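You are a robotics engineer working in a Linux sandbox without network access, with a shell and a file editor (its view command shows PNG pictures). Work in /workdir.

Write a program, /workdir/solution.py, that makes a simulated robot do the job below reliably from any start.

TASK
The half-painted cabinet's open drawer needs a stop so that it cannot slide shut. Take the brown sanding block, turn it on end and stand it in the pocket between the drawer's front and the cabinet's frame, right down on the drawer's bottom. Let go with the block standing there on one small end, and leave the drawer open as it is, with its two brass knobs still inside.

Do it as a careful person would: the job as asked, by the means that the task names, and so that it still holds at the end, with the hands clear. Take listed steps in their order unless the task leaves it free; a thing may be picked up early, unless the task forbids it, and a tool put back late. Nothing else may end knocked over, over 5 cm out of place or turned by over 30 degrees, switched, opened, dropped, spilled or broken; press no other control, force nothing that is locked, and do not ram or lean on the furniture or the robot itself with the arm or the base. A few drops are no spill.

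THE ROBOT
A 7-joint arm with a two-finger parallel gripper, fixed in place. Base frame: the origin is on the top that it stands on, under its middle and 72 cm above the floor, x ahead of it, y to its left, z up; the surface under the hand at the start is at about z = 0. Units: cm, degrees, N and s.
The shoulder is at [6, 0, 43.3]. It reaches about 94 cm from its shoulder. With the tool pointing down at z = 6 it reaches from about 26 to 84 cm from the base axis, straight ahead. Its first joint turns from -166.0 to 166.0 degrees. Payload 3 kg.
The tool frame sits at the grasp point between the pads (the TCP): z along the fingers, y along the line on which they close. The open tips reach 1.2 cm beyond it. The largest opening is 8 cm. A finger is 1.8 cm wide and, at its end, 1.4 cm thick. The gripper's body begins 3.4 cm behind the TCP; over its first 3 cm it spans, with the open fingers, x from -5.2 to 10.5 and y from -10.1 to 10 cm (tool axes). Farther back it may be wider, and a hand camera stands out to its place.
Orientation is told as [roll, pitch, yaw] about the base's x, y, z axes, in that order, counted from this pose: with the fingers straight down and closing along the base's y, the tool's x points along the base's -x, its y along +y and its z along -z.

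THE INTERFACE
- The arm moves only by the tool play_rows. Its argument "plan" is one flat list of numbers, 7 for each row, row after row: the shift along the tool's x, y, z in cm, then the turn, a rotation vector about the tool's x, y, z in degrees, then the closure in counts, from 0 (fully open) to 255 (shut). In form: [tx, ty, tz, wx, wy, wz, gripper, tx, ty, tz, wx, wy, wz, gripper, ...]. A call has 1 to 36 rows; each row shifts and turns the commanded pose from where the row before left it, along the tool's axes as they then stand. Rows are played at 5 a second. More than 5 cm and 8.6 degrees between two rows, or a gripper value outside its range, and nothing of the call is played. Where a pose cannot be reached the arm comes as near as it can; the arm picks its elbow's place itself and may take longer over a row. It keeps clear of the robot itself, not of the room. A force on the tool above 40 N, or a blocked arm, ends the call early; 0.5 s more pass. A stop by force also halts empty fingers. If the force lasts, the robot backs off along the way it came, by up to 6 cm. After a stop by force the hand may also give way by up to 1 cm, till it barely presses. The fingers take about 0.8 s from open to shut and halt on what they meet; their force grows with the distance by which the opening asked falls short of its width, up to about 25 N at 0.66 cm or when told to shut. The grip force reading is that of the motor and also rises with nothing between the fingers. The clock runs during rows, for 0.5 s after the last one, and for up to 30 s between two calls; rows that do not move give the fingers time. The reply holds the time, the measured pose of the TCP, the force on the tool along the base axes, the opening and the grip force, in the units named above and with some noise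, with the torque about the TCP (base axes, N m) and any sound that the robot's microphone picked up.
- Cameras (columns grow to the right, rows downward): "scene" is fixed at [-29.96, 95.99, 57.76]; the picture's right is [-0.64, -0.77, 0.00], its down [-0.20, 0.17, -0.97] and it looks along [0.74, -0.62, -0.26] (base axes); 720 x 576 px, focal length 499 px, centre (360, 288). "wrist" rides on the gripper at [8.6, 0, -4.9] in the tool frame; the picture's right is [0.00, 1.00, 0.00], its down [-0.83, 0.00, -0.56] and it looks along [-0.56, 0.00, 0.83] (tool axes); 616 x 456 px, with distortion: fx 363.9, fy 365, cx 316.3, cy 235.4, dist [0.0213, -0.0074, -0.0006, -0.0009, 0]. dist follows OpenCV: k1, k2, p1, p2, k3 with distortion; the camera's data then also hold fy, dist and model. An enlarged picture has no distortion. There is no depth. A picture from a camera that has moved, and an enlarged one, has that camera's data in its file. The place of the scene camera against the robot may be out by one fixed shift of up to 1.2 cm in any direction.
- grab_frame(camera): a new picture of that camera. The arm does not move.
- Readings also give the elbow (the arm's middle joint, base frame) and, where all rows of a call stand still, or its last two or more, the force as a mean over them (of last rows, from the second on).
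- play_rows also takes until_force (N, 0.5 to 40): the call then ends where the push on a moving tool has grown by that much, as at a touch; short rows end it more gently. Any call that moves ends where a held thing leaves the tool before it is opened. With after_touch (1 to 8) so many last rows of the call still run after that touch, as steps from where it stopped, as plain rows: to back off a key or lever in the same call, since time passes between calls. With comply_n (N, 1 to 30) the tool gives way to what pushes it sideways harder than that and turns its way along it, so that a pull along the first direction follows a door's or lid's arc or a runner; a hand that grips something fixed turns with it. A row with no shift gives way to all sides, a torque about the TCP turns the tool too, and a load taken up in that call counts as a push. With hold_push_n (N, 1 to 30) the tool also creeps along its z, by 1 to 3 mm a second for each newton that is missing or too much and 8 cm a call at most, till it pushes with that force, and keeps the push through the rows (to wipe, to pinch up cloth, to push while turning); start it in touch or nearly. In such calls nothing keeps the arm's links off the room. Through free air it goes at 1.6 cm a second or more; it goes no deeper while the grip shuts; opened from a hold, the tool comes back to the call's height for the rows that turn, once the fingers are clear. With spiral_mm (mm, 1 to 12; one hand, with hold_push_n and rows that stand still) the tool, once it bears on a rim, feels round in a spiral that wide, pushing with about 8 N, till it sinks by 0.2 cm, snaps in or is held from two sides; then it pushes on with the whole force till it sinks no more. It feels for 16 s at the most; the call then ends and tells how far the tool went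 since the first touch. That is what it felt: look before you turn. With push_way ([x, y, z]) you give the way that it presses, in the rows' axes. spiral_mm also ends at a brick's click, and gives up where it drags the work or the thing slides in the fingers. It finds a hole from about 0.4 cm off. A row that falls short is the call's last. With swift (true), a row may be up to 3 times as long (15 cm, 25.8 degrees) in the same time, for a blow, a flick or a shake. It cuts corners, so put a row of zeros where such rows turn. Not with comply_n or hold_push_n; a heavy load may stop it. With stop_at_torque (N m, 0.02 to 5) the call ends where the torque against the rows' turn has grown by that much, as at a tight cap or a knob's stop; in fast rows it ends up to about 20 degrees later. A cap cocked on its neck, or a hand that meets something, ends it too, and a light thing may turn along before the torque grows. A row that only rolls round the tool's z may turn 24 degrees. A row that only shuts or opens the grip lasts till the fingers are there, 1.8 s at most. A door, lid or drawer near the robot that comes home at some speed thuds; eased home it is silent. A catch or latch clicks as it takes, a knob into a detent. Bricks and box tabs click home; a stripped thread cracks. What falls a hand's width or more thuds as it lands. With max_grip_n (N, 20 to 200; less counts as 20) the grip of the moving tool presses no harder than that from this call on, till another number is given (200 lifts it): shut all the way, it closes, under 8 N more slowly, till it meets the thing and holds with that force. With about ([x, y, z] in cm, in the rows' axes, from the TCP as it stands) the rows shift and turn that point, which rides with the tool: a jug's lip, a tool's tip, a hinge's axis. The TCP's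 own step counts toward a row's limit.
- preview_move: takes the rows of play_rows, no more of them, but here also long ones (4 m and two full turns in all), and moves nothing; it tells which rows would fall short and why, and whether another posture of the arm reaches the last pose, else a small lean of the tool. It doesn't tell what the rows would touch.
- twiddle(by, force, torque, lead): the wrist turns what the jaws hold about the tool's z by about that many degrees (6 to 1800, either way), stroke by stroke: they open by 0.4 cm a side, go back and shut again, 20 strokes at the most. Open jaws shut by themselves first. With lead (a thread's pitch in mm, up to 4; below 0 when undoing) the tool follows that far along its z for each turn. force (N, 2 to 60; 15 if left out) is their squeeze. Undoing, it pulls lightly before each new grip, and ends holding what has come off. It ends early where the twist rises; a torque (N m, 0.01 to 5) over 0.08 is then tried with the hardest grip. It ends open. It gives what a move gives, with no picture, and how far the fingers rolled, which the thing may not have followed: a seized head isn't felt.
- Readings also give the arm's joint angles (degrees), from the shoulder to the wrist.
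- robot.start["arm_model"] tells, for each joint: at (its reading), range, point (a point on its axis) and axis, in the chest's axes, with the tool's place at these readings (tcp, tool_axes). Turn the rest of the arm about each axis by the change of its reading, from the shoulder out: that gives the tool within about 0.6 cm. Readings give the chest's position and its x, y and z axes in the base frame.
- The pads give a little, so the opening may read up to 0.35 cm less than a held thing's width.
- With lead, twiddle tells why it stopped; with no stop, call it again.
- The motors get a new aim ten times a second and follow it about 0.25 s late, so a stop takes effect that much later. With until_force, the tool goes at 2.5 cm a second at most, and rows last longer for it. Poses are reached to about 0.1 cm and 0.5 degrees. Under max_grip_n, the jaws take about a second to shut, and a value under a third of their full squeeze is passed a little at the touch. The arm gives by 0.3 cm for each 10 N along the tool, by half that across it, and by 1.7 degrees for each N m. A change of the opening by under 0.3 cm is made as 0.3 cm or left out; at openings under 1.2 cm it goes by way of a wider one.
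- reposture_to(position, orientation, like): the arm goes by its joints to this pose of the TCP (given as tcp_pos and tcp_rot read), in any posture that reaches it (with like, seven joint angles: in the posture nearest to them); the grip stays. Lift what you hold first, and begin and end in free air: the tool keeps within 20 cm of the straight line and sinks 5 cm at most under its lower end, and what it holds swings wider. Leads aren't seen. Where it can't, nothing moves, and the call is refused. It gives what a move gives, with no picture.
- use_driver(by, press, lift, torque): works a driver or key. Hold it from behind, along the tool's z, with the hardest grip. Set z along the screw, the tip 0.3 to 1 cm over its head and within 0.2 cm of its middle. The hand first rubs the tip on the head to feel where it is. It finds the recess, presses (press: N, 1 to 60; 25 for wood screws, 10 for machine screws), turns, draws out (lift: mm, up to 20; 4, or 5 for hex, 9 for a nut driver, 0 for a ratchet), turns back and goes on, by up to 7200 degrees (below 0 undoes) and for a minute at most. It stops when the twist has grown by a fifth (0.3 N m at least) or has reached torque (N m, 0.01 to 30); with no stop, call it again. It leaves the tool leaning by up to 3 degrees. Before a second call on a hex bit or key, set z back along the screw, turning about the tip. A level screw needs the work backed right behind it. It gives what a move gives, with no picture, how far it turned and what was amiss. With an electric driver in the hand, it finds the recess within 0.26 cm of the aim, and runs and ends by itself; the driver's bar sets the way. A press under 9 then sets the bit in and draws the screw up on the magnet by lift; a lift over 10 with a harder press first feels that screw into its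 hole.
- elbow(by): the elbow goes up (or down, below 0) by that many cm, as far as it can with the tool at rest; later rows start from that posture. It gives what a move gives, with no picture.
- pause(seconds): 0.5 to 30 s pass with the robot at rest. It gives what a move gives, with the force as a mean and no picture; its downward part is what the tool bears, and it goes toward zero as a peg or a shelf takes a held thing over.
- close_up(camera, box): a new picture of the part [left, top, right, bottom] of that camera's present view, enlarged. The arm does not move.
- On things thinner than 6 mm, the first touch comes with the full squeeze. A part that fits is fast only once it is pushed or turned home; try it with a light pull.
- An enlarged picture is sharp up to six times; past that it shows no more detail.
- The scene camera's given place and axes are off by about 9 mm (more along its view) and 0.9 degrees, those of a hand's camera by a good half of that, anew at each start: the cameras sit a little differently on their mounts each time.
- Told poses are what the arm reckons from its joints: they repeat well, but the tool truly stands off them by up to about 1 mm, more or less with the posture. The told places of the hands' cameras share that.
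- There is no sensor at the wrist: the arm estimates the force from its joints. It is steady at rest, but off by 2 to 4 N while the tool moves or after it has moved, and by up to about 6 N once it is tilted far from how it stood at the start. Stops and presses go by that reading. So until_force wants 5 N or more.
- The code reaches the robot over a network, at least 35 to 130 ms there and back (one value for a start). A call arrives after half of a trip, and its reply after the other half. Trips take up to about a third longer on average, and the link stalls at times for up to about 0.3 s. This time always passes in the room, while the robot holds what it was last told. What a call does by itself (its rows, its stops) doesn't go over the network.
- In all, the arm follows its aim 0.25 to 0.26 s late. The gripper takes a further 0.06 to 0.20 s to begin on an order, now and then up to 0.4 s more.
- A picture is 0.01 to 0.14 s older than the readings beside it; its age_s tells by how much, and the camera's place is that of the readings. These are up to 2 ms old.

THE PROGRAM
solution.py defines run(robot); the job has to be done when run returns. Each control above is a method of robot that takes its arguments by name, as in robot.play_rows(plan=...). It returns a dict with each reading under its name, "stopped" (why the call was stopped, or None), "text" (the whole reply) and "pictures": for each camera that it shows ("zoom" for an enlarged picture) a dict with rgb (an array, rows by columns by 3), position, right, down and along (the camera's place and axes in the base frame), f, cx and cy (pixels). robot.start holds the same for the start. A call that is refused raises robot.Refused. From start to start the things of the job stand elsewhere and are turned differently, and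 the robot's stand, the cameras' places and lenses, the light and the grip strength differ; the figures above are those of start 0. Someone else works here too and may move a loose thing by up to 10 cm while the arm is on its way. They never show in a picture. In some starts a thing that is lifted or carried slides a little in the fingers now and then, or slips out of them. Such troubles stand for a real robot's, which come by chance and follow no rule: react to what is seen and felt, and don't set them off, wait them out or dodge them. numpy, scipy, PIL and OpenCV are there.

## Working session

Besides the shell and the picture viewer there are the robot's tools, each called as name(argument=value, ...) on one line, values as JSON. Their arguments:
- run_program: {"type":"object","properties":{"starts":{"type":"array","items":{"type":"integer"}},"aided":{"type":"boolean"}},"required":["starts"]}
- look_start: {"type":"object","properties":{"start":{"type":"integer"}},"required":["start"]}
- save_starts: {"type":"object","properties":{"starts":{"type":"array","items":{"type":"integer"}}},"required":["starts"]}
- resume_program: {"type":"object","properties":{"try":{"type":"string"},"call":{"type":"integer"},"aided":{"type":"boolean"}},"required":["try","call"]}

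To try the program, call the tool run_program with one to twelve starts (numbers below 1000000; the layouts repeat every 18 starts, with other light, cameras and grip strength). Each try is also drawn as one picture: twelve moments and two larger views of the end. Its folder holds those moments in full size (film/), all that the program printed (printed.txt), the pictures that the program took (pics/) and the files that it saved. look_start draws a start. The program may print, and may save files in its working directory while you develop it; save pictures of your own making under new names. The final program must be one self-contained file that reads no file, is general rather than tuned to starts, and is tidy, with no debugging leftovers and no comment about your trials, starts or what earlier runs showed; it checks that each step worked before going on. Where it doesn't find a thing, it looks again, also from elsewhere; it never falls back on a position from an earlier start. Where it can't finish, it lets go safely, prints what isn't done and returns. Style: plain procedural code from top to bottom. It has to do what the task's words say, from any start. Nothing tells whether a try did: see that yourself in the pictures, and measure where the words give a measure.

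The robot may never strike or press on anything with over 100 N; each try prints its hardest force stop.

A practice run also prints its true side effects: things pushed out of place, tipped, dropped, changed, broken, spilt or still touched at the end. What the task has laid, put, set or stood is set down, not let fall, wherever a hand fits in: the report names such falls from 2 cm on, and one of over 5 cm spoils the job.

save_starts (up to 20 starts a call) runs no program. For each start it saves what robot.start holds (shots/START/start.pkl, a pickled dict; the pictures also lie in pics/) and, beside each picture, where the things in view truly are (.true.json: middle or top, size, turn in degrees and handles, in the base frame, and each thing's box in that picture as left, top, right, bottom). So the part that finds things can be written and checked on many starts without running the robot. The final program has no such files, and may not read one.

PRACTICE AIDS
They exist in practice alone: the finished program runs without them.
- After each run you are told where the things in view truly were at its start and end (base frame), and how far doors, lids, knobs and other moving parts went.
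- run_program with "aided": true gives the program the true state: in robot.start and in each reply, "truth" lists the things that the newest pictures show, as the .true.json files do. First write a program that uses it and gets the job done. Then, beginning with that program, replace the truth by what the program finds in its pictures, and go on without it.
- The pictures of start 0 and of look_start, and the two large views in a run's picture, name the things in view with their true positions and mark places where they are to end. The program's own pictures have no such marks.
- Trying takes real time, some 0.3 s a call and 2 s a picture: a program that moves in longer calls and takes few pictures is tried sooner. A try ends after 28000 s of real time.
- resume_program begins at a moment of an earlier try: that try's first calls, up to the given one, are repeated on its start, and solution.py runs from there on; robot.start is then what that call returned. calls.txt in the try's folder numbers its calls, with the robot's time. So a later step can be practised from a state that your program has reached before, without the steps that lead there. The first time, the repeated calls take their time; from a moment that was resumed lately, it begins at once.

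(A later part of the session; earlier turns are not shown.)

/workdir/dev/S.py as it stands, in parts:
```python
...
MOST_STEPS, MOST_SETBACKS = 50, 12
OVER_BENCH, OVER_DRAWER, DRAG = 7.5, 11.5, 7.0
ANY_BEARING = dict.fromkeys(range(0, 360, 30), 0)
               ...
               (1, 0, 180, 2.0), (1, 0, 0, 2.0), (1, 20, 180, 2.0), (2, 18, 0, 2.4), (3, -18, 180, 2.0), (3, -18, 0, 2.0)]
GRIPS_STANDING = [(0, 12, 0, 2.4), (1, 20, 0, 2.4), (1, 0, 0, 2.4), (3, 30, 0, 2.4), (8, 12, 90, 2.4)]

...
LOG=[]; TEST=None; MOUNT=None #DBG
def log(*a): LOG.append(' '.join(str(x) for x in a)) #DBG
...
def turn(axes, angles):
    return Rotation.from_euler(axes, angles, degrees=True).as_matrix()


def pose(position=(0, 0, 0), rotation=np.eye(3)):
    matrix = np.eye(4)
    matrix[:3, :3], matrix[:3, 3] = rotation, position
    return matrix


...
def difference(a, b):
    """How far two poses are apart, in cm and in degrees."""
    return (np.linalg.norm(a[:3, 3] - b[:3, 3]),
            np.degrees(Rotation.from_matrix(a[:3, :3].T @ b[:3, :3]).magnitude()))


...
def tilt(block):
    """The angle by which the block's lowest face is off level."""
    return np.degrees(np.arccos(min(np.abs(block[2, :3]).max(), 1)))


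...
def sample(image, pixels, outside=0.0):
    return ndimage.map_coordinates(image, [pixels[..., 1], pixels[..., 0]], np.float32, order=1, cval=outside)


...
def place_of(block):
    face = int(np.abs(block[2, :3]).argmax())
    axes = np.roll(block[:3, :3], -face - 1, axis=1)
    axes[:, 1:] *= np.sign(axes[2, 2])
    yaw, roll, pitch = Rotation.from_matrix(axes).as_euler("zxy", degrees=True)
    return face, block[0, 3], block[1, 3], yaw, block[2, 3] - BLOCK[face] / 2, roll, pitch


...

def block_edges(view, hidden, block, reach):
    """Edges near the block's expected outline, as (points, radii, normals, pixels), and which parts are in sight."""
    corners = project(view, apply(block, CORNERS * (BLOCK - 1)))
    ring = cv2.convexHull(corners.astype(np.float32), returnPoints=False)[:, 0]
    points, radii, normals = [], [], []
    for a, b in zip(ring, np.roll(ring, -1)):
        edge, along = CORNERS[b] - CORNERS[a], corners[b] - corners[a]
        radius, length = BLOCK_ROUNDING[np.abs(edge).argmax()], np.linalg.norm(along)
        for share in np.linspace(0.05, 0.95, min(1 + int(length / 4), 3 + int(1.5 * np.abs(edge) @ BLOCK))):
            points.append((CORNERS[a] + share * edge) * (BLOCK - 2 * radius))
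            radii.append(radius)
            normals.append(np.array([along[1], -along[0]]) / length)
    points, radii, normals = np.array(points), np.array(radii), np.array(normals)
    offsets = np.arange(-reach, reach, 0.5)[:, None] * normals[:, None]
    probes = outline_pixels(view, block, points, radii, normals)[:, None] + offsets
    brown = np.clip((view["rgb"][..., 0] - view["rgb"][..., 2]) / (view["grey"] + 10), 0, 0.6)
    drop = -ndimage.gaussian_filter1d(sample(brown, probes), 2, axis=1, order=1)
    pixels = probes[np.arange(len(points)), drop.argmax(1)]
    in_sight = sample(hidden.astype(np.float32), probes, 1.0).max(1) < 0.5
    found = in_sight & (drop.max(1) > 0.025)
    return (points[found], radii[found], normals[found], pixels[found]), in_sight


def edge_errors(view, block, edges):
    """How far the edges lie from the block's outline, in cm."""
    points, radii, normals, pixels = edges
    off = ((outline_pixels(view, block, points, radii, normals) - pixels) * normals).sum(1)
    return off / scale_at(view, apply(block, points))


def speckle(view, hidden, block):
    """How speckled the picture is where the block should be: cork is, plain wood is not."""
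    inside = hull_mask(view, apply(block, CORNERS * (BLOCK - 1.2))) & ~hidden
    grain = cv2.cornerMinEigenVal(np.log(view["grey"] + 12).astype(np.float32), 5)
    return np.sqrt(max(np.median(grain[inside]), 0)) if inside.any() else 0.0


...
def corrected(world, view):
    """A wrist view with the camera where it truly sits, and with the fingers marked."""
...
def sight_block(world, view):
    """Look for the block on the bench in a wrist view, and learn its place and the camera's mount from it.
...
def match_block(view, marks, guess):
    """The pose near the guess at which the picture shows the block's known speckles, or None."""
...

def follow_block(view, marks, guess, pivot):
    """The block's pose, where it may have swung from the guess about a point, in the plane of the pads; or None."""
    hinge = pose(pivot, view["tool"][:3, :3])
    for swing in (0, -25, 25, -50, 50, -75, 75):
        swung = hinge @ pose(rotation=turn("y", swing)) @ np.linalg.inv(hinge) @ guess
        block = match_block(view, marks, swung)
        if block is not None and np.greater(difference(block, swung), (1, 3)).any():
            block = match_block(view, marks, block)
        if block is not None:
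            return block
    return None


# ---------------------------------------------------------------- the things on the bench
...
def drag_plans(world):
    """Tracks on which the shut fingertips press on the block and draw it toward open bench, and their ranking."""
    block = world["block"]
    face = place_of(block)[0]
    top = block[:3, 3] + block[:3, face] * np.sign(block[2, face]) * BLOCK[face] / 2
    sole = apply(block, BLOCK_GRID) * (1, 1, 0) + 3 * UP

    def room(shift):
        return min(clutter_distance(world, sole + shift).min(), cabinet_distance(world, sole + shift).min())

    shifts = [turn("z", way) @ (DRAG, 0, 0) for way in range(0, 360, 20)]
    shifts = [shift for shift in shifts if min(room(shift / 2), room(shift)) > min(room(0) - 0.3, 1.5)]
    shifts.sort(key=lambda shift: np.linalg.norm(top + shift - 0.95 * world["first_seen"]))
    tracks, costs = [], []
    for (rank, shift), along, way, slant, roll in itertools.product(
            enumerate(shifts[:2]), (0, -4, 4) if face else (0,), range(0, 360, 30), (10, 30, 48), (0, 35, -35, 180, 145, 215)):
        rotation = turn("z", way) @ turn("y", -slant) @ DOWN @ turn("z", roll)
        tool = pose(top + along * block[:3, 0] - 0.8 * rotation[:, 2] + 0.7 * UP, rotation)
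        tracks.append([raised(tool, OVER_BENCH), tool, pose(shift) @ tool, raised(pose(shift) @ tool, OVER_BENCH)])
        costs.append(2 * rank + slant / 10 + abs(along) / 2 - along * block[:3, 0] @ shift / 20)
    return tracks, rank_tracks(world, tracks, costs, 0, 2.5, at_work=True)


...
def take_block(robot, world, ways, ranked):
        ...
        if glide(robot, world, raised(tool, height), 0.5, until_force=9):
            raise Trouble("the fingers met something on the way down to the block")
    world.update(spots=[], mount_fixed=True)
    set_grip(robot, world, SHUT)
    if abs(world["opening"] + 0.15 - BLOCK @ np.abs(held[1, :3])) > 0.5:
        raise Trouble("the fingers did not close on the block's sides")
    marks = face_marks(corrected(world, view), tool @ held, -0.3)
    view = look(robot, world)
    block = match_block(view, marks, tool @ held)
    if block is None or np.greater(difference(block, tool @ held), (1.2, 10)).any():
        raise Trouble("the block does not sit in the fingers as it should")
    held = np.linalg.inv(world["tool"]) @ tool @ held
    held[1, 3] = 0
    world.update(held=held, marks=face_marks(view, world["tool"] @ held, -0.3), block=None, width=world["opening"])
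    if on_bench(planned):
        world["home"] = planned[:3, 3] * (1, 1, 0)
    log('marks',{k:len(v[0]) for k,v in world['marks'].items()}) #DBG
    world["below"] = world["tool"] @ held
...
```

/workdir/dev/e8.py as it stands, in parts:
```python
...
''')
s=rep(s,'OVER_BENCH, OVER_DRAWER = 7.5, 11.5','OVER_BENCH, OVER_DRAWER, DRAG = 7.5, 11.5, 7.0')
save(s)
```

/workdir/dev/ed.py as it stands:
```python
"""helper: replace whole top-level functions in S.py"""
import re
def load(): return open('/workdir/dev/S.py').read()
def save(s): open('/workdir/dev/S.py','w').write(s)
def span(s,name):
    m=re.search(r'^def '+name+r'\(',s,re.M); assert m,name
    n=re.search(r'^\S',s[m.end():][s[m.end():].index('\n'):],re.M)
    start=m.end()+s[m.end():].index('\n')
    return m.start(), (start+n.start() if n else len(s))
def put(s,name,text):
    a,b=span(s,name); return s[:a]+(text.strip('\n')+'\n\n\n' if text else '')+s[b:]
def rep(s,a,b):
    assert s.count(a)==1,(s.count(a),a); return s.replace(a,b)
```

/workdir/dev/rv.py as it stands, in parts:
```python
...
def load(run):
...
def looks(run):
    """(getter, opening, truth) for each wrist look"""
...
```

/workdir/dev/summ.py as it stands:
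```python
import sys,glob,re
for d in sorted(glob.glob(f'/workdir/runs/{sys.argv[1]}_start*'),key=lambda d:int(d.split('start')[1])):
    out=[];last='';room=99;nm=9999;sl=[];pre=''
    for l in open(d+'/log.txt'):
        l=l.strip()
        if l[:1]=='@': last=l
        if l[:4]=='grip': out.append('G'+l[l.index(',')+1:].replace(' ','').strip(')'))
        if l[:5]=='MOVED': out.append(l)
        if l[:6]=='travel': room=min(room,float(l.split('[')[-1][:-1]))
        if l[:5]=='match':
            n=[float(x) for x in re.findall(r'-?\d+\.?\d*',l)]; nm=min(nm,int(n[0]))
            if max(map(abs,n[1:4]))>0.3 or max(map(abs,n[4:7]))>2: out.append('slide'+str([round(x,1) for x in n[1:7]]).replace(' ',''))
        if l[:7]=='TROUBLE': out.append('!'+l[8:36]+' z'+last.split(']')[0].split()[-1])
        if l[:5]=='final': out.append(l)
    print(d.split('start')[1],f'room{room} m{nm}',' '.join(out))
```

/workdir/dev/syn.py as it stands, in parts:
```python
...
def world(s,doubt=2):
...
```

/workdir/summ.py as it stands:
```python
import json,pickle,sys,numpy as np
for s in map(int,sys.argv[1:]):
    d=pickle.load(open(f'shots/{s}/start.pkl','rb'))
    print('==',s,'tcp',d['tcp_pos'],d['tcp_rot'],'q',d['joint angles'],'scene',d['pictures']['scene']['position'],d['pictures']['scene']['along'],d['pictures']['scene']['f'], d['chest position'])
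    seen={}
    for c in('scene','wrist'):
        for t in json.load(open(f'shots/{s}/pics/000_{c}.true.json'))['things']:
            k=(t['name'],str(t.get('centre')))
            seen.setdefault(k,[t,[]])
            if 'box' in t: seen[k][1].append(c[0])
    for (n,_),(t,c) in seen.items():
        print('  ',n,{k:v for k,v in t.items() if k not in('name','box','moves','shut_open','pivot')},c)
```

View /workdir/dev/hm.png

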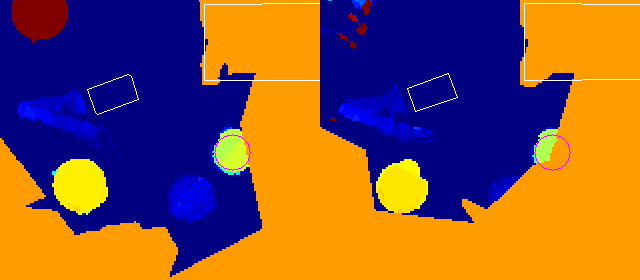

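```bash
cd /workdir/dev; cat > e10.py <<'E'
from ed import *
s=load()
s=rep(s,'''def block_edges(view, hidden, block, reach):
    """Edges near the block's expected outline, as (points, radii, normals, pixels), and which parts are in sight."""''',
'''def block_edges(view, hidden, block, reach, plain=False):
    """Edges near the block's expected outline, as (points, radii, normals, pixels), and which parts are in sight.

    An edge is where brown turns grey, or, round a plain face, any change of colour.
    """''')
s=rep(s,'''    brown = np.clip((view["rgb"][..., 0] - view["rgb"][..., 2]) / (view["grey"] + 10), 0, 0.6)
    drop = -ndimage.gaussian_filter1d(sample(brown, probes), 2, axis=1, order=1)
''','''
    def slope(image):
        return ndimage.gaussian_filter1d(sample(image, probes), 2, axis=1, order=1)

    if plain:
        drop = sum(np.abs(slope(channel)) for channel in cv2.split(np.log(view["rgb"] + 12)))
    else:
        drop = -slope(np.clip((view["rgb"][..., 0] - view["rgb"][..., 2]) / (view["grey"] + 10), 0, 0.6))
''')
s=rep(s,'''def follow_block(view, marks, guess, pivot):''','''def outline_in_fingers(view, guess):
    """The held block's pose by its outline, for when the camera faces its plain sandpaper side; or None."""
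    def moved(values):
        slide = pose((values[0], 0, values[1]), turn("y", values[2]))
        return view["tool"] @ slide @ np.linalg.inv(view["tool"]) @ guess

    fits = []
    for sag, swing in itertools.product((0, 1.2, 2.4, 3.6), (0, -12, 12)):
        values = np.r_[-sag * view["tool"][2, [0, 2]], swing]
        for reach in (14, 7, 4):
            edges, in_sight = block_edges(view, view["fingers"], moved(values), reach, plain=True)
            fit = least_squares(lambda trial: np.r_[edge_errors(view, moved(trial), edges), trial / (30, 30, 100)],
                                values, loss="cauchy", f_scale=reach / 80, x_scale=(1, 1, 10), ftol=1e-4)
            values = fit.x
        fits.append(((np.abs(fit.fun[:-3]) < 0.15).sum() / max(in_sight.sum(), 20) - sag / 100, *values))
    share, *values = max(fits)
    log('outline',round(share,2),np.round(values,2),np.round(sorted(f[0] for f in fits),2)) #DBG
    return moved(values) if share > 0.7 else None


def follow_block(view, marks, guess, pivot):''')
save(s)
E
python e10.py; cat > ol.py <<'E'
from rv import *
import time,sys
for run in sys.argv[1:]:
    w,L=looks(run); w['mount_fixed']=True
    lines=open(f'../runs/{run}/log.txt').read().split('\n')
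    adj=[[float(x) for x in re.findall(r'-?\d+\.?\d*',l)] for l in lines if l[:6]=='adjust'][-1]; w['mount']=np.array(adj[-7:-1])
    for i,(g,op,t) in enumerate(L):
        if op>7 or op<2: continue
        v=S.corrected(w,g(opening=op))
        if L[i-1][1]>7.5:
            a=S.corrected(w,L[i-1][0](opening=8)); w['block']=None; w['spots']=[]; S.sight_block(w,a)
            held=None if w['block'] is None else np.linalg.inv(v['tool'])@w['block']; print('grip')
            if held is not None: held[1,3]=0
        if held is None: continue
        S.LOG.clear(); t0=time.time(); b=S.outline_in_fingers(v,v['tool']@held)
        print(run,i,S.LOG[0][:40],None if b is None else (b[:3,3]-t[:3]).round(1),t[2],round(time.time()-t0,1))
        if b is not None: held=np.linalg.inv(v['tool'])@b
E
python ol.py 018_start8 018_start17 013_start4
```

```text
grip
grip
018_start8 15 outline 0.96 [-0.21 -0.52  4.8 ] [0.4  0 [ 0.1 -0.   0.5] 5.5 0.3
grip
018_start8 19 outline 0.96 [-0.06 -0.88  0.05] [0.47 0 [ 0.1 -0.   0.9] 5.5 0.3
grip
018_start8 23 outline 1.0 [-0.07 -0.45  2.78] [0.25 0. [ 0.2 -0.1  0.5] 5.5 0.3
grip
018_start17 7 outline 0.97 [-0.1   0.34  2.66] [0.57 0 [ 0.2  0.2 -0.2] 1.5 0.3
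018_start17 8 outline 0.96 [-0.04  0.03  0.78] [0.48 0 [ 0.2  0.1 -0.3] 9.0 0.3
018_start17 9 outline 0.96 [0. 0. 0.] [0.5  0.53 0.65  [-0.2  0.3  0. ] 13.0 0.3
018_start17 10 outline 0.93 [0. 0. 0.] [0.42 0.44 0.54  [-0.2  0.4  0. ] 7.0 0.3
018_start17 11 outline 0.96 [0. 0. 0.] [0.58 0.63 0.74  [-0.2  0.3  0. ] 5.5 0.3
grip
018_start17 15 outline 0.99 [ 0.36 -0.65 -0.24] [0.01 0 [-0.3  0.3  0.6] 5.5 0.4
grip
018_start17 19 outline 1.0 [ 0.24 -0.63  0.19] [-0.01   [-0.2  0.3  0.6] 5.5 0.4
grip
018_start17 23 outline 0.96 [ 0.34 -0.68 -0.1 ] [0.2  0 [-0.3  0.3  0.7] 5.5 0.4
grip
013_start4 7 outline 1.0 [-0.48  0.71  7.18] [0.63 0. [-0.1 -0.  -0.5] 1.5 0.2
grip
013_start4 11 outline 1.0 [0.08 0.09 0.44] [0.68 0.7   [-0.  0. -0.] 1.5 0.7
013_start4 12 outline 1.0 [ 0.03 -0.02 -0.33] [0.4  0. [ 0. -0. -0.] 9.0 0.4
013_start4 13 outline 1.0 [ 0.01 -0.03 -0.12] [0.38 0. [-0.   0.   0.1] 12.8 0.5
013_start4 14 outline 1.0 [0.15 0.17 0.78] [0.69 0.74  [-0.1 -0.1 -0.1] 6.8 0.6
013_start4 15 outline 1.0 [ 0.03 -0.47 -6.13] [0.68 0. [ 0.  -0.   0.2] 5.5 0.5
grip
013_start4 19 outline 1.0 [ 0.42  0.87 -6.65] [0.65 0. [-0.  -0.3 -0.9] 5.5 0.2
013_start4 20 outline 1.0 [-0.03  1.9   6.96] [0.71 0. [-0.  -0.1 -0.1] 10.2 0.2
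grip
013_start4 28 outline 0.86 [ 0.  0. -0.] [-0.02  0.4   [-0.1  0.   0. ] 1.5 0.3
013_start4 29 outline 0.8 [-0.14 -0.13 -0.14] [0.47 0. [-0.   0.1  0.2] 8.6 0.2
013_start4 30 outline 0.9 [ 0.11  0.18 -0.67] [0.21 0. [ 0.1 -0.1  0.2] 12.9 0.3
013_start4 31 outline 0.9 [-0.01  0.02  0.03] [0.28 0. [ 0.  -0.1  0.2] 6.9 0.3
013_start4 32 outline 0.9 [-0.    0.01 -0.02] [0.24 0. [ 0.  -0.1  0.1] 5.6 0.4
grip
013_start4 37 outline 1.0 [-0.14 -0.55 -0.28] [0.58 0. [ 0.1 -0.1  0.6] 5.5 0.3
013_start4 38 outline 1.0 [0.38 1.32 1.42] [0.79 0.84  [ 0.1 -0.   2.5] 9.6 0.3
013_start4 39 outline 1.0 [-0.76 -2.53  4.15] [0.77 0. [0.4 0.  5.4] 59.0 0.3
013_start4 40 outline 1.0 [0.27 0.94 0.56] [0.96 0.96  [ 0.  -0.   4.5] 58.9 0.3
013_start4 41 outline 1.0 [0.39 1.32 0.18] [0.78 0.9   [ 0.1 -0.   3.1] 53.0 0.3
013_start4 42 outline 1.0 [-0.53 -1.82 -0.33] [0.81 0. [0.1 0.  5. ] 49.0 0.3
013_start4 43 outline 1.0 [ 0.54  1.6  -0.75] [0.93 0. [0.  0.  3.3] 47.9 0.3
```

```bash
cd /workdir/dev; cat > e11.py <<'E'
from ed import *
s=load()
s=put(s,'outline_in_fingers','''
def match_outline(view, guess):
    """The block's pose by its outline, or None. This is too coarse to tell small shifts, so then the guess stands."""
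    def moved(values):
        slide = pose((values[0], 0, values[1]), turn("y", values[2]))
        return view["tool"] @ slide @ np.linalg.inv(view["tool"]) @ guess

    fits = []
    for sag, swing in itertools.product((0, 1.2, 2.4, 3.6), (0, -12, 12)):
        values = np.r_[-sag * view["tool"][2, [0, 2]], swing]
        for reach in (14, 8, 8):
            edges, in_sight = block_edges(view, view["fingers"], moved(values), reach, plain=True)
            fit = least_squares(lambda trial: np.r_[edge_errors(view, moved(trial), edges), trial / (30, 30, 100)],
                                values, loss="cauchy", f_scale=reach / 80, x_scale=(1, 1, 10), ftol=1e-4)
            values = fit.x
        fits.append(((np.abs(fit.fun[:-3]) < 0.15).sum() / max(in_sight.sum(), 20) - sag / 100, *values))
    share, *values = max(fits)
    log('outline',round(share,2),np.round(values,2),np.round(sorted(f[0] for f in fits),2),speckle(view, view["fingers"], guess)) #DBG
    if share < 0.7:
        return None
    return guess if np.less(difference(guess, moved(values)), (1.1, 8)).all() else moved(values)
''')
s=rep(s,'''        if block is not None:
            return block
    return None
''','''        if block is not None:
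            return block
    sandpaper = speckle(view, view["fingers"], guess) < 0.018
    return match_outline(view, guess) if sandpaper else None
''')
s=rep(s,'''        drop = sum(np.abs(slope(channel)) for channel in cv2.split(np.log(view["rgb"] + 12)))''',
'''        drop = sum(np.abs(slope(channel)) for channel in cv2.split(np.log(view["rgb"] + 12))) / 1.5''')
s=rep(s,'''    block = match_block(view, marks, tool @ held)
''','''    block = follow_block(view, marks, tool @ held, tool[:3, 3])
''')
s=rep(s,'GRIPS_STANDING = [(0, 12, 0, 2.4), (1, 20, 0, 2.4), (1, 0, 0, 2.4), (3, 30, 0, 2.4), (8, 12, 90, 2.4)]',
'GRIPS_STANDING = [(0, 12, 0, 2.7), (1, 20, 0, 2.6), (1, 0, 0, 2.8), (3, 30, 0, 2.5), (8, 12, 90, 2.4)]')
s=rep(s,'''    shifts = [turn("z", way) @ (DRAG, 0, 0) for way in range(0, 360, 20)]
''','''    length = 7 if tilt(block) < 2 else 3.5  # What lies under a tilted block may come along.
    shifts = [turn("z", way) @ (length, 0, 0) for way in range(0, 360, 20)]
''')
s=rep(s,'OVER_BENCH, OVER_DRAWER, DRAG = 7.5, 11.5, 7.0','OVER_BENCH, OVER_DRAWER = 7.5, 11.5')
save(s)
E
python e11.py; cp S.py ../solution.py; cat > hook_sand.py <<'E'
MOST_SETBACKS=4
_rg=rank_grips
def rank_grips(world,ways,need):
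    if world.setdefault('n',0)<2:
        world['n']+=1; return []
    r=_rg(world,ways,need)
    if place_of(world['block'])[0]==0:
        d=world.setdefault('side',(world['tool']@world['camera'])[:3,3]-world['block'][:3,3])
        r=[e for e in r if ways[e[1]][2][:2,0]@d[:2]<0 and ways[e[1]][1][2]==0] or r
    return r
E
cat hook_sand.py >> ../solution.py
```

```text
(no output)
```

run_program(starts=[8,17,4], aided=true)

```text
start 8: the program ran to its end; ended at 410 s after 272 calls; force stops 0; side effects: none; picture: runs/020_start8/film.png
truly, at the start (base frame, cm): sanding block middle [68.8, 7.6, 1.5], turned 10.0 degrees; brass drop pull middle [43.2, -7.7, 44.4], turned to 0.0 degrees (shut 0.0, open 150.0); cabinet drawer middle [50.1, -14.4, 45.1], slid to 13.0 (shut 0.0, open 13.0); wet paint brush middle [47.6, -29.6, 53.7], turned 46.0 degrees
truly, at the end (base frame, cm): sanding block middle [51.1, -15.4, 47.9], turned 135.0 degrees; drawer top [50.7, -15.0, 42.4], turned -135.0 degrees; wet paint brush middle [47.6, -29.6, 53.6], turned 46.0 degrees; cabinet drawer middle [50.1, -14.4, 45.1], slid to 13.0 (shut 0.0, open 13.0); brass drop pull middle [43.2, -7.7, 44.4], turned to 0.0 degrees (shut 0.0, open 150.0); spare brass knob middle [42.4, -21.2, 43.7], turned -135.0 degrees; spare brass knob middle [57.3, -6.4, 43.7], turned -135.0 degrees
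truly, parts that move: brass drop pull turns from 0 (shut) to 150 (open) degrees: 0 at the start, 0 to 0 on the way, 0 at the end; cabinet drawer slides from 0 (shut) to 130 (open) mm: 130 at the start, 130 to 130 on the way, 130 at the end; mirror door turns from 0 (shut) to 120 (open) degrees: 0 at the start, 0 to 0 on the way, 0 at the end; desk fan vanes turns from 0 (shut) to 180 (open) degrees: 0 at the start, 0 to 0 on the way, 0 at the end; desk fan speed dial turns from 0 (shut) to 120 (open) degrees: 0 at the start, 0 to 0 on the way, 0 at the end
Setback: the fingertips did not come to rest on the block.
Setback: the block has slipped out of the fingers.
Setback: the block does not sit in the fingers as it should.
Setback: the block has slipped out of the fingers.
Setback: the block has slipped out of the fingers.
Setback: the block has shifted in the fingers, which leaves the hand no room.
Done: the block stands in the pocket, and the drawer is open with both knobs in it.

start 17: the program ran to its end; ended at 183 s after 115 calls; force stops 0; side effects: none; picture: runs/020_start17/film.png
truly, at the start (base frame, cm): sanding block middle [37.0, 57.1, 1.5], turned -152.0 degrees; drawer top [46.5, 25.2, 42.4], turned -90.0 degrees; wet paint brush middle [54.6, 12.7, 53.7], turned 91.0 degrees; brass drop pull middle [36.0, 25.1, 44.4], turned to 0.0 degrees (shut 0.0, open 150.0); cabinet drawer middle [45.7, 25.2, 45.1], slid to 13.0 (shut 0.0, open 13.0); spare brass knob middle [45.0, 15.0, 43.7], turned -90.0 degrees; spare brass knob middle [45.0, 36.0, 43.7], turned -90.0 degrees
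truly, at the end (base frame, cm): sanding block middle [46.8, 27.2, 47.9], turned -180.0 degrees; drawer top [46.5, 25.2, 42.4], turned -90.0 degrees; wet paint brush middle [54.6, 12.7, 53.7], turned 91.0 degrees; cabinet drawer middle [45.7, 25.2, 45.1], slid to 13.0 (shut 0.0, open 13.0); brass drop pull middle [36.0, 25.1, 44.4], turned to -0.0 degrees (shut 0.0, open 150.0); spare brass knob middle [45.0, 15.0, 43.7], turned -90.0 degrees; spare brass knob middle [45.0, 36.0, 43.7], turned -90.0 degrees
truly, parts that move: brass drop pull turns from 0 (shut) to 150 (open) degrees: 0 at the start, 0 to 0 on the way, -0 at the end; cabinet drawer slides from 0 (shut) to 130 (open) mm: 130 at the start, 130 to 130 on the way, 130 at the end; mirror door turns from 0 (shut) to 120 (open) degrees: 0 at the start, 0 to 0 on the way, 0 at the end; desk fan vanes turns from 0 (shut) to 180 (open) degrees: 0 at the start, 0 to 0 on the way, 0 at the end; desk fan speed dial turns from 0 (shut) to 120 (open) degrees: 0 at the start, 0 to 0 on the way, 0 at the end
Setback: the fingertips did not come to rest on the block.
Done: the block stands in the pocket, and the drawer is open with both knobs in it.

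start 4: the program ran to its end; ended at 298 s after 178 calls; force stops 0; side effects: none; picture: runs/020_start4/film.png
truly, at the start (base frame, cm): sanding block middle [36.0, 49.1, 1.5], turned -156.0 degrees; wet paint brush middle [54.6, 12.7, 53.7], turned 91.0 degrees; spare brass knob middle [45.0, 15.0, 43.7], turned -90.0 degrees; cabinet drawer middle [45.7, 25.2, 45.1], slid to 13.0 (shut 0.0, open 13.0); brass drop pull middle [36.0, 25.1, 44.4], turned to 0.0 degrees (shut 0.0, open 150.0); mirrored cabinet middle [61.5, 25.2, 34.1], turned -90.0 degrees
truly, at the end (base frame, cm): sanding block middle [46.9, 25.2, 47.9], turned -180.0 degrees; drawer top [46.5, 25.2, 42.4], turned -90.0 degrees; wet paint brush middle [54.6, 12.7, 53.7], turned 91.0 degrees; cabinet drawer middle [45.7, 25.2, 45.1], slid to 13.0 (shut 0.0, open 13.0); brass drop pull middle [36.0, 25.1, 44.4], turned to 0.0 degrees (shut 0.0, open 150.0); spare brass knob middle [45.0, 15.0, 43.7], turned -90.0 degrees; spare brass knob middle [45.0, 36.0, 43.7], turned -90.0 degrees
truly, parts that move: cabinet drawer slides from 0 (shut) to 130 (open) mm: 130 at the start, 130 to 130 on the way, 130 at the end; brass drop pull turns from 0 (shut) to 150 (open) degrees: 0 at the start, 0 to 0 on the way, 0 at the end; mirror door turns from 0 (shut) to 120 (open) degrees: 0 at the start, 0 to 0 on the way, 0 at the end; desk fan speed dial turns from 0 (shut) to 120 (open) degrees: 0 at the start, 0 to 0 on the way, 0 at the end; water mister trigger turns from 0 (shut) to 20 (open) degrees: -0 at the start, -0 to -0 on the way, -0 at the end
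Setback: the block has slipped out of the fingers.
Setback: the block has slipped out of the fingers.
Done: the block stands in the pocket, and the drawer is open with both knobs in it.
```

```bash
cd /workdir/dev; wc -l S.py; ls ../runs | tail -20; python summ.py 020
```

```text
1477 S.py
013_start10
013_start4
013_start5
014_start11
014_start12
014_start13
014_start14
014_start15
014_start17
015_start11
016_start11
017_start0
017_start10
017_start14
018_start17
018_start8
019_start0
020_start17
020_start4
020_start8
4 room2.1 m25 G[7.0.0.] G[-7.0.0.] G0,180,2.0 !the block has slipped out of z9.55 G40,180,2.7 !the block has slipped out of z9.34 G40,180,2.7 G0,0,2.8 final [-5.44 -0.08 48.07] 0.8
8 room-0.3 m42 G[-5.4-4.50.] !the fingertips did not come  z2.89 G18,0,2.4 !the block has slipped out of z7.29 G18,0,2.4 G0,0,2.8 !the block does not sit in th z8.14 G12,0,2.7 !the block has slipped out of z15.77 G45,180,2.7 !the block has slipped out of z7.99 G20,180,2.0 slide[-0.0,-0.0,0.4,0.0,0.5,-0.1] G40,180,2.7 G0,0,2.8 !the block has shifted in the z51.88 final [-5.56 -0.01 48.47] 0.0
17 room3.3 m28 G[-1.2-6.90.] !the fingertips did not come  z2.79 G35,180,2.7 slide[-0.3,0.1,-0.0,0.3,0.3,0.2] G0,0,2.8 final [-5.37  1.93 47.82] 0.2
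```

```bash
cd /workdir/dev; sed -n 1,420p S.py
```

```text
"""Stand the sanding block on end in the cabinet's open drawer.

The block is taken with a slanted grip, stood on a clear spot of the bench, taken again
from above and lowered into the drawer. Units are cm, degrees and N; poses are 4 x 4 matrices.
"""
import itertools

import cv2
import numpy as np
from scipy import ndimage
from scipy.optimize import least_squares, minimize
from scipy.sparse.csgraph import dijkstra
from scipy.spatial import cKDTree
from scipy.spatial.transform import Rotation

# The block's axes are its length, width and thickness.
BLOCK = np.array([11.0, 6.2, 3.0])
BLOCK_ROUNDING = np.array([0.6, 0.6, 0.4])  # of the edges along each axis

# The cabinet's frame lies on the bench under the middle of its front: x to the back, y to the left.
HALF_WIDTH, HALF_INNER, DEPTH, TOP = 18.85, 16.7, 19.0, 51.8
SIDE_CREST = [(0, 43), (0, 52.6), (3.4, 53), (5.4, 53.8), (7, 55.7), (8.8, 58.4), (10.6, 59.5), (12.5, 59.5),
              (12.8, 62.1), (14.3, 65.2), (16, 67.1), (19, 68.1), (19, TOP)]
SIDE_FOOT = [(19, 0), (15, 0), (14.3, 3.2), (12.2, 4.6), (6.8, 4.6), (4.7, 3.2), (4, 0), (0, 0)]
RAILS = [(9.8, 56.2), (15.8, 63.7)]
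DRAWER_TRAVEL, DRAWER_FRONT = 13.0, 1.9
DRAWER_UNDER, DRAWER_BOTTOM, DRAWER_RIM = 41.6, 42.4, 50.4
WOOD, TEAL, WOOD_OR_TEAL, MIRROR = 1, 2, 3, 4

KNOB_RADIUS = 1.35
OPEN, SHUT = 0, 255
MOST_STEPS, MOST_SETBACKS = 50, 12
OVER_BENCH, OVER_DRAWER = 7.5, 11.5
ANY_BEARING = dict.fromkeys(range(0, 360, 30), 0)
# Grips, the preferred one first: (cost, slant of the fingers, roll, distance from the end that is to be the top).
GRIPS_LYING = [(0, 40, 180, 2.7), (0.5, 45, 180, 2.7), (1.5, 35, 180, 2.7), (0, 0, 180, 5.0),
               (1, 0, 180, 2.0), (1, 0, 0, 2.0), (1, 20, 180, 2.0), (2, 18, 0, 2.4), (3, -18, 180, 2.0), (3, -18, 0, 2.0)]
GRIPS_STANDING = [(0, 12, 0, 2.7), (1, 20, 0, 2.6), (1, 0, 0, 2.8), (3, 30, 0, 2.5), (8, 12, 90, 2.4)]

DOWN = np.diag([-1.0, 1.0, -1.0])
UP = np.array([0.0, 0.0, 1.0])
CORNERS = np.array(list(itertools.product((-0.5, 0.5), repeat=3)))
BLOCK_GRID = np.array(list(itertools.product(np.linspace(-0.5, 0.5, 5), repeat=3))) * BLOCK


LOG=[]; TEST=None; MOUNT=None #DBG
def log(*a): LOG.append(' '.join(str(x) for x in a)) #DBG
class Trouble(Exception):
    """A step did not work."""


class NoWay(Trouble):
    """The arm cannot get there without touching something; it has not moved."""


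# ---------------------------------------------------------------- geometry

def turn(axes, angles):
    return Rotation.from_euler(axes, angles, degrees=True).as_matrix()


def pose(position=(0, 0, 0), rotation=np.eye(3)):
    matrix = np.eye(4)
    matrix[:3, :3], matrix[:3, 3] = rotation, position
    return matrix


def apply(matrix, points):
    return np.asarray(points, float) @ matrix[:3, :3].T + matrix[:3, 3]


def within(matrix, points):
    return (np.asarray(points, float) - matrix[:3, 3]) @ matrix[:3, :3]


def nudge(values):
    """The pose of a shift and a rotation vector, given as six numbers."""
    return pose(values[:3], Rotation.from_rotvec(values[3:6], degrees=True).as_matrix())


def raised(matrix, height):
    return pose(height * UP) @ matrix


def difference(a, b):
    """How far two poses are apart, in cm and in degrees."""
    return (np.linalg.norm(a[:3, 3] - b[:3, 3]),
            np.degrees(Rotation.from_matrix(a[:3, :3].T @ b[:3, :3]).magnitude()))


def heading(vector):
    return np.degrees(np.arctan2(vector[1], vector[0]))


def wrapped(angle, period=360):
    return (angle + period / 2) % period - period / 2


def lean(vector):
    """The angle of a unit vector from straight down."""
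    return np.degrees(np.arccos(np.clip(-vector[2], -1, 1)))


def tilt(block):
    """The angle by which the block's lowest face is off level."""
    return np.degrees(np.arccos(min(np.abs(block[2, :3]).max(), 1)))


def lowest(block):
    """The height of the block's lowest corner."""
    return block[2, 3] - np.abs(block[2, :3]) @ BLOCK / 2


def on_bench(block):
    return block[2, 3] < DRAWER_UNDER


def box_distance(points, low, high):
    beyond = np.maximum(np.asarray(low) - points, points - np.asarray(high))
    return np.linalg.norm(np.maximum(beyond, 0), axis=-1) + np.minimum(beyond.max(-1), 0)


def block_distance(block, points):
    return box_distance(within(block, points), -BLOCK / 2, BLOCK / 2)


# ---------------------------------------------------------------- pictures

def make_view(picture):
    """A picture with its camera's pose, its lens and its colours balanced on the grey surroundings."""
    rgb = cv2.GaussianBlur(np.asarray(picture["rgb"], np.float32), (0, 0), 0.7)
    high, low = rgb.max(2), rgb.min(2)
    grey = rgb[(high - low < 0.22 * high) & (low > 50) & (high < 250)]
    if len(grey) > 200:
        rgb = rgb / np.median(grey / grey.mean(1, keepdims=True), axis=0)
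    hue, saturation, value = cv2.split(cv2.cvtColor(rgb / 255, cv2.COLOR_RGB2HSV))
    axes = Rotation.from_matrix(np.column_stack([picture["right"], picture["down"], picture["along"]])).as_matrix()
    return {"pose": pose(picture["position"], axes), "rgb": rgb, "grey": rgb.mean(2),
            "hue": hue, "saturation": saturation, "value": value, "glare": high > 248,
            "focal": np.array([picture["f"], picture.get("fy", picture["f"])]),
            "centre": np.array([picture["cx"], picture["cy"]]) - 0.5,
            "dist": np.asarray(picture.get("dist", np.zeros(5)), float),
            "fingers": np.zeros(hue.shape, bool)}


def project(view, points):
    local = within(view["pose"], points)
    depth = np.maximum(local[..., 2], 0.5)
    x, y = local[..., 0] / depth, local[..., 1] / depth
    k1, k2, p1, p2, k3 = view["dist"]
    r2 = np.minimum(x * x + y * y, 1.5)
    gain = 1 + r2 * (k1 + r2 * (k2 + r2 * k3)) + 2 * (p1 * np.clip(y, -1, 1) + p2 * np.clip(x, -1, 1))
    return np.stack([x * gain + p2 * r2, y * gain + p1 * r2], -1) * view["focal"] + view["centre"]


def rays(view, pixels):
    """The directions, in the base frame, in which these pixels look."""
    flat = (np.asarray(pixels, float).reshape(-1, 1, 2) - view["centre"]) / view["focal"]
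    flat = cv2.undistortPoints(flat, np.eye(3), view["dist"])[:, 0]
    return np.column_stack([flat, np.ones(len(flat))]) @ view["pose"][:3, :3].T


def on_level(view, pixels, height):
    origin, way = view["pose"][:3, 3], rays(view, pixels)
    return origin + way * ((height - origin[2]) / np.minimum(way[:, 2:], -1e-3))


def sample(image, pixels, outside=0.0):
    return ndimage.map_coordinates(image, [pixels[..., 1], pixels[..., 0]], np.float32, order=1, cval=outside)


def fill(canvas, pixels, label):
    cv2.fillPoly(canvas, [np.round(np.clip(pixels, -3e4, 3e4) * 16).astype(np.int32)], label, shift=4)


def hull_mask(view, points):
    canvas = np.zeros(view["grey"].shape, np.uint8)
    fill(canvas, cv2.convexHull(project(view, points).astype(np.float32))[:, 0], 1)
    return canvas > 0


def grown(mask, pixels):
    return cv2.dilate(mask.astype(np.uint8), cv2.getStructuringElement(cv2.MORPH_ELLIPSE, (2 * pixels + 1,) * 2)) > 0


def coloured(view, hues, saturations):
    return ((view["hue"] > hues[0]) & (view["hue"] < hues[1]) & (view["value"] > 0.08)
            & (view["saturation"] > saturations[0]) & (view["saturation"] < saturations[1]))


# ---------------------------------------------------------------- finding the cabinet

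def box_faces(low, high, label, front=None, top=None):
    faces = []
    for axis, side in itertools.product(range(3), (0, 1)):
        picks = np.roll([[side, 0, 0], [side, 0, 1], [side, 1, 1], [side, 1, 0]], axis, axis=1)
        special = {(0, 0): front, (2, 1): top}.get((axis, side))
        faces.append((np.where(picks, high, low).astype(float), np.eye(3)[axis] * (2 * side - 1), special or label))
    return faces


def side_faces(sign):
    inner, outer = sign * HALF_INNER, sign * HALF_WIDTH
    outline = SIDE_CREST + SIDE_FOOT
    faces = [([(x, inner, z) for x, z in outline], (0, -sign, 0), WOOD),
             ([(x, inner, z) for x, z in SIDE_CREST], (0, -sign, 0), TEAL)]
    for index, ((x0, z0), (x1, z1)) in enumerate(zip(outline, outline[1:] + outline[:1])):
        faces.append(([(x0, inner, z0), (x1, inner, z1), (x1, outer, z1), (x0, outer, z0)], (z0 - z1, 0, x1 - x0),
                      TEAL if index < len(SIDE_CREST) - 2 else WOOD_OR_TEAL))
    return faces + [([(x, outer, z) for x, z in outline], (0, sign, 0), WOOD)]


def cabinet_faces(eye, drawer_out):
    """The faces of the cabinet that look toward an eye in its frame, as (corners, label) from far to near."""
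    body = box_faces((0, -HALF_INNER, 8), (DEPTH, HALF_INNER, TOP), WOOD, top=TEAL)
    body.append(([(0, -12, 14.3), (0, 12, 14.3), (0, 12, 35.5), (0, -12, 35.5)], (-1, 0, 0), MIRROR))
    for x, z in RAILS:
        body += box_faces((x - 0.9, -HALF_INNER, z - 0.9), (x + 0.9, HALF_INNER, z + 0.9), TEAL)
    drawer = box_faces((DRAWER_FRONT - drawer_out, -16.3, DRAWER_UNDER), (0, 16.3, DRAWER_RIM - 0.4), WOOD)
    drawer += box_faces((-drawer_out, -16.6, DRAWER_UNDER), (DRAWER_FRONT - drawer_out, 16.6, DRAWER_RIM), WOOD,
                        front=WOOD_OR_TEAL)
    near = 1 if eye[1] > 0 else -1
    faces = side_faces(-near) + (body + side_faces(near) if abs(eye[1]) > HALF_INNER else side_faces(near) + body)
    faces = faces + drawer if eye[0] < 0 else drawer + faces
    return [(corners, label) for corners, normal, label in faces if np.dot(eye - corners[0], normal) > 0]


def in_front(corners, depths):
    """The part of a polygon where the depth, given for its corners, is above zero."""
    kept = []
    for a, b, near, far in zip(corners, np.roll(corners, -1, axis=0), depths, np.roll(depths, -1)):
        if near > 0:
            kept.append(a)
        if (near > 0) != (far > 0):
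            kept.append(a + (b - a) * near / (near - far))
    return kept


def draw_cabinet(view, cabinet, drawer_out, step=1):
    camera = np.linalg.inv(cabinet) @ view["pose"]
    faces = []
    for corners, label in cabinet_faces(camera[:3, 3], drawer_out):
        depths = within(camera, corners)[:, 2] - 3
        if depths.max() > 0:
            faces.append((corners if depths.min() > 0 else in_front(np.array(corners, float), depths), label))
    canvas = np.zeros(view["grey"][::step, ::step].shape, np.uint8)
    if faces:
        pixels = project(view, apply(cabinet, np.concatenate([corners for corners, _ in faces]))) / step
        for corners, label in faces:
            fill(canvas, pixels[:len(corners)], label)
            pixels = pixels[len(corners):]
    return canvas


def cabinet_colours(view):
    return coloured(view, (12, 48), (0.24, 0.9)), coloured(view, (165, 205), (0.25, 1.1))


def fit_cabinet(view, guess, reach, step):
    """Refine (x, y, yaw) or (x, y, yaw, drawer's travel); also gives the score and the share of agreeing pixels."""
    wood, teal = (mask[::step, ::step] for mask in cabinet_colours(view))
    seen = ~view["fingers"][::step, ::step]
    votes = seen * np.stack([0 * wood, 2.0 * wood + 0.7 * teal - 1, 0.7 * wood + 2.5 * teal - 1,
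                             2.0 * (wood | teal) - 1, 0 * wood])

    def drawn(values):
        cabinet = pose((values[0], values[1], 0), turn("z", values[2]))
        return draw_cabinet(view, cabinet, values[3] if len(values) > 3 else DRAWER_TRAVEL, step)

    def cost(values):
        return -np.take_along_axis(votes, drawn(values)[None], 0).sum()

    simplex = guess + np.vstack([np.zeros(len(guess)), np.diag([1, 1, 2, 0.5][:len(guess)]) * reach])
    best = minimize(cost, guess, method="Nelder-Mead",
                    options={"initial_simplex": simplex, "xatol": 0.04 * reach, "fatol": 5, "maxfev": 200})
    covered = np.isin(drawn(best.x), (WOOD, TEAL, WOOD_OR_TEAL)) & seen
    return best.x, -best.fun, (covered & (wood | teal)).sum() / max(covered.sum(), 0.02 * covered.size)


def search_cabinet(view):
    """The cabinet's (x, y, yaw) from a picture that shows most of it, or None."""
    wood, teal = (cv2.GaussianBlur(mask.astype(np.float32), (0, 0), 6) for mask in cabinet_colours(view))
    wood_points = [(x, y, z) for x in (2, 17) for y in (-17, 17) for z in (8, 20, 32, 44)]
    wood_points += [(-10, y, 46) for y in (-14, 14)]
    teal_points = [(x, y, z) for x, z in RAILS + [(2, TOP)] for y in (-16, 0, 16)]
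    places = np.array([(x, y, 0) for x in range(-100, 101, 4) for y in range(-100, 101, 4) if 30 < np.hypot(x, y) < 105])
    guesses = []
    for yaw in range(0, 360, 15):
        facing = places[places @ turn("z", yaw)[:, 0] > 10]
        score = sum(np.sqrt(sample(mask, project(view, facing[:, None] + points @ turn("z", yaw).T), 0.1)).sum(1)
                    for mask, points in ((wood, np.array(wood_points)), (teal, np.array(teal_points))))
        guesses.append((score.max(), *facing[score.argmax(), :2], yaw))
    fits = [fit_cabinet(view, np.array(guess[1:], float), 5, 4) for guess in sorted(guesses, reverse=True)[:8]]
    found, _, share = fit_cabinet(view, max(fits, key=lambda fit: fit[1])[0], 2, 2)
    return found if share > 0.6 else None


# ---------------------------------------------------------------- finding the block

def resting(face, x, y, yaw, lift=0.0, roll=0.0, pitch=0.0):
    """The block's pose with its axis number `face` upright. These values, the first four or all, are its "place"."""
    return pose((x, y, lift + BLOCK[face] / 2), turn("zxy", (yaw, roll, pitch)) @ np.roll(np.eye(3), face + 1, axis=1))


def place_of(block):
    face = int(np.abs(block[2, :3]).argmax())
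    axes = np.roll(block[:3, :3], -face - 1, axis=1)
    axes[:, 1:] *= np.sign(axes[2, 2])
    yaw, roll, pitch = Rotation.from_matrix(axes).as_euler("zxy", degrees=True)
    return face, block[0, 3], block[1, 3], yaw, block[2, 3] - BLOCK[face] / 2, roll, pitch


def cork_mask(view):
    mask = coloured(view, (22, 42), (0.3, 0.68)).astype(np.uint8)
    return cv2.morphologyEx(mask, cv2.MORPH_OPEN, np.ones((3, 3), np.uint8)) > 0


def block_candidates(view, hidden):
    """For the three likeliest brown patches, the places that explain each, the best first, as (match, place)."""
    patches, _ = ndimage.label(cork_mask(view) & ~hidden)
    found = []
    for number, (rows, columns) in enumerate(ndimage.find_objects(patches), 1):
        pixels = np.argwhere(patches[rows, columns] == number)[:, ::-1] + (columns.start, rows.start)
        centre = pixels.mean(0)
        middle = on_level(view, centre, 2)[0]
        scale = view["focal"][0] / within(view["pose"], middle)[2]
        if np.hypot(*middle[:2]) > 105 or not 10 < len(pixels) / scale ** 2 < 250:
            continue
        step, half, slack = scale / 4, 32, 20
        corner = centre - step * (half + slack)
        votes = np.where(patches == number, 1, hidden - 1.0).astype(np.float32)
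        votes = sample(votes, corner + step * np.indices((2 * (half + slack),) * 2).T).copy()

        def matched(face, yaw):
            """Slide the block's shape, brown inside and not brown just round it, over the patch."""
            block = resting(face, *on_level(view, centre, BLOCK[face] / 2)[0, :2], yaw)
            outline = (project(view, apply(block, CORNERS * (BLOCK - 0.4))) - centre) / step + half
            shape = np.zeros((2 * half, 2 * half), np.float32)
            fill(shape, cv2.convexHull(outline.astype(np.float32))[:, 0], 1.5)
            shape[grown(shape > 0, 5)] -= 0.5
            _, best, _, shift = cv2.minMaxLoc(cv2.matchTemplate(votes, shape, cv2.TM_CCORR))
            x, y, _ = on_level(view, centre + step * np.subtract(shift, slack), BLOCK[face] / 2)[0]
            return best / np.abs(shape).sum(), (face, x, y, yaw)

        found.append(sorted((max(matched(face, yaw) for yaw in range(0, 180, 5)) for face in range(3)), reverse=True))
    return sorted(found, reverse=True)[:3]


def scale_at(view, points):
    """Pixels for each cm at these points."""
    return view["focal"][0] / np.maximum(within(view["pose"], points)[..., 2], 5)


def outline_pixels(view, block, points, radii, normals):
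    placed = apply(block, points)
    return project(view, placed) + normals * (radii * scale_at(view, placed) + 0.4)[:, None]


def block_edges(view, hidden, block, reach, plain=False):
    """Edges near the block's expected outline, as (points, radii, normals, pixels), and which parts are in sight.

    An edge is where brown turns grey, or, round a plain face, any change of colour.
    """
    corners = project(view, apply(block, CORNERS * (BLOCK - 1)))
    ring = cv2.convexHull(corners.astype(np.float32), returnPoints=False)[:, 0]
    points, radii, normals = [], [], []
    for a, b in zip(ring, np.roll(ring, -1)):
        edge, along = CORNERS[b] - CORNERS[a], corners[b] - corners[a]
        radius, length = BLOCK_ROUNDING[np.abs(edge).argmax()], np.linalg.norm(along)
        for share in np.linspace(0.05, 0.95, min(1 + int(length / 4), 3 + int(1.5 * np.abs(edge) @ BLOCK))):
            points.append((CORNERS[a] + share * edge) * (BLOCK - 2 * radius))
            radii.append(radius)
            normals.append(np.array([along[1], -along[0]]) / length)
    points, radii, normals = np.array(points), np.array(radii), np.array(normals)
    offsets = np.arange(-reach, reach, 0.5)[:, None] * normals[:, None]
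    probes = outline_pixels(view, block, points, radii, normals)[:, None] + offsets

    def slope(image):
        return ndimage.gaussian_filter1d(sample(image, probes), 2, axis=1, order=1)

    if plain:
        drop = sum(np.abs(slope(channel)) for channel in cv2.split(np.log(view["rgb"] + 12))) / 1.5
    else:
        drop = -slope(np.clip((view["rgb"][..., 0] - view["rgb"][..., 2]) / (view["grey"] + 10), 0, 0.6))
    pixels = probes[np.arange(len(points)), drop.argmax(1)]
    in_sight = sample(hidden.astype(np.float32), probes, 1.0).max(1) < 0.5
    found = in_sight & (drop.max(1) > 0.025)
    return (points[found], radii[found], normals[found], pixels[found]), in_sight


def edge_errors(view, block, edges):
    """How far the edges lie from the block's outline, in cm."""
    points, radii, normals, pixels = edges
    off = ((outline_pixels(view, block, points, radii, normals) - pixels) * normals).sum(1)
    return off / scale_at(view, apply(block, points))


def speckle(view, hidden, block):
    """How speckled the picture is where the block should be: cork is, plain wood is not."""
    inside = hull_mask(view, apply(block, CORNERS * (BLOCK - 1.2))) & ~hidden
    grain = cv2.cornerMinEigenVal(np.log(view["grey"] + 12).astype(np.float32), 5)
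    return np.sqrt(max(np.median(grain[inside]), 0)) if inside.any() else 0.0


def refine_block(view, hidden, place, expected):
    """Fit a place to the block's outline; gives (edges found less those missed, place, edges), or None.

    Where the block is not expected, its outline has to show well or its face has to be speckled.
    """
    def errors(values):
        return np.r_[edge_errors(view, resting(face, *values), edges), lowest(resting(face, *values)) / 4]

    face, *values = place
    scale = scale_at(view, resting(*place)[:3, 3])
    for reach in (1.2, 0.6, 0.35):
        edges, in_sight = block_edges(view, hidden, resting(face, *values), 3 + reach * scale)
        if len(edges[0]) < 18:
            return None
        fit = least_squares(errors, values, loss="cauchy", f_scale=0.3 * reach,
                            x_scale=(1, 1, 10, 1, 10, 10)[:len(values)], ftol=1e-4)
```

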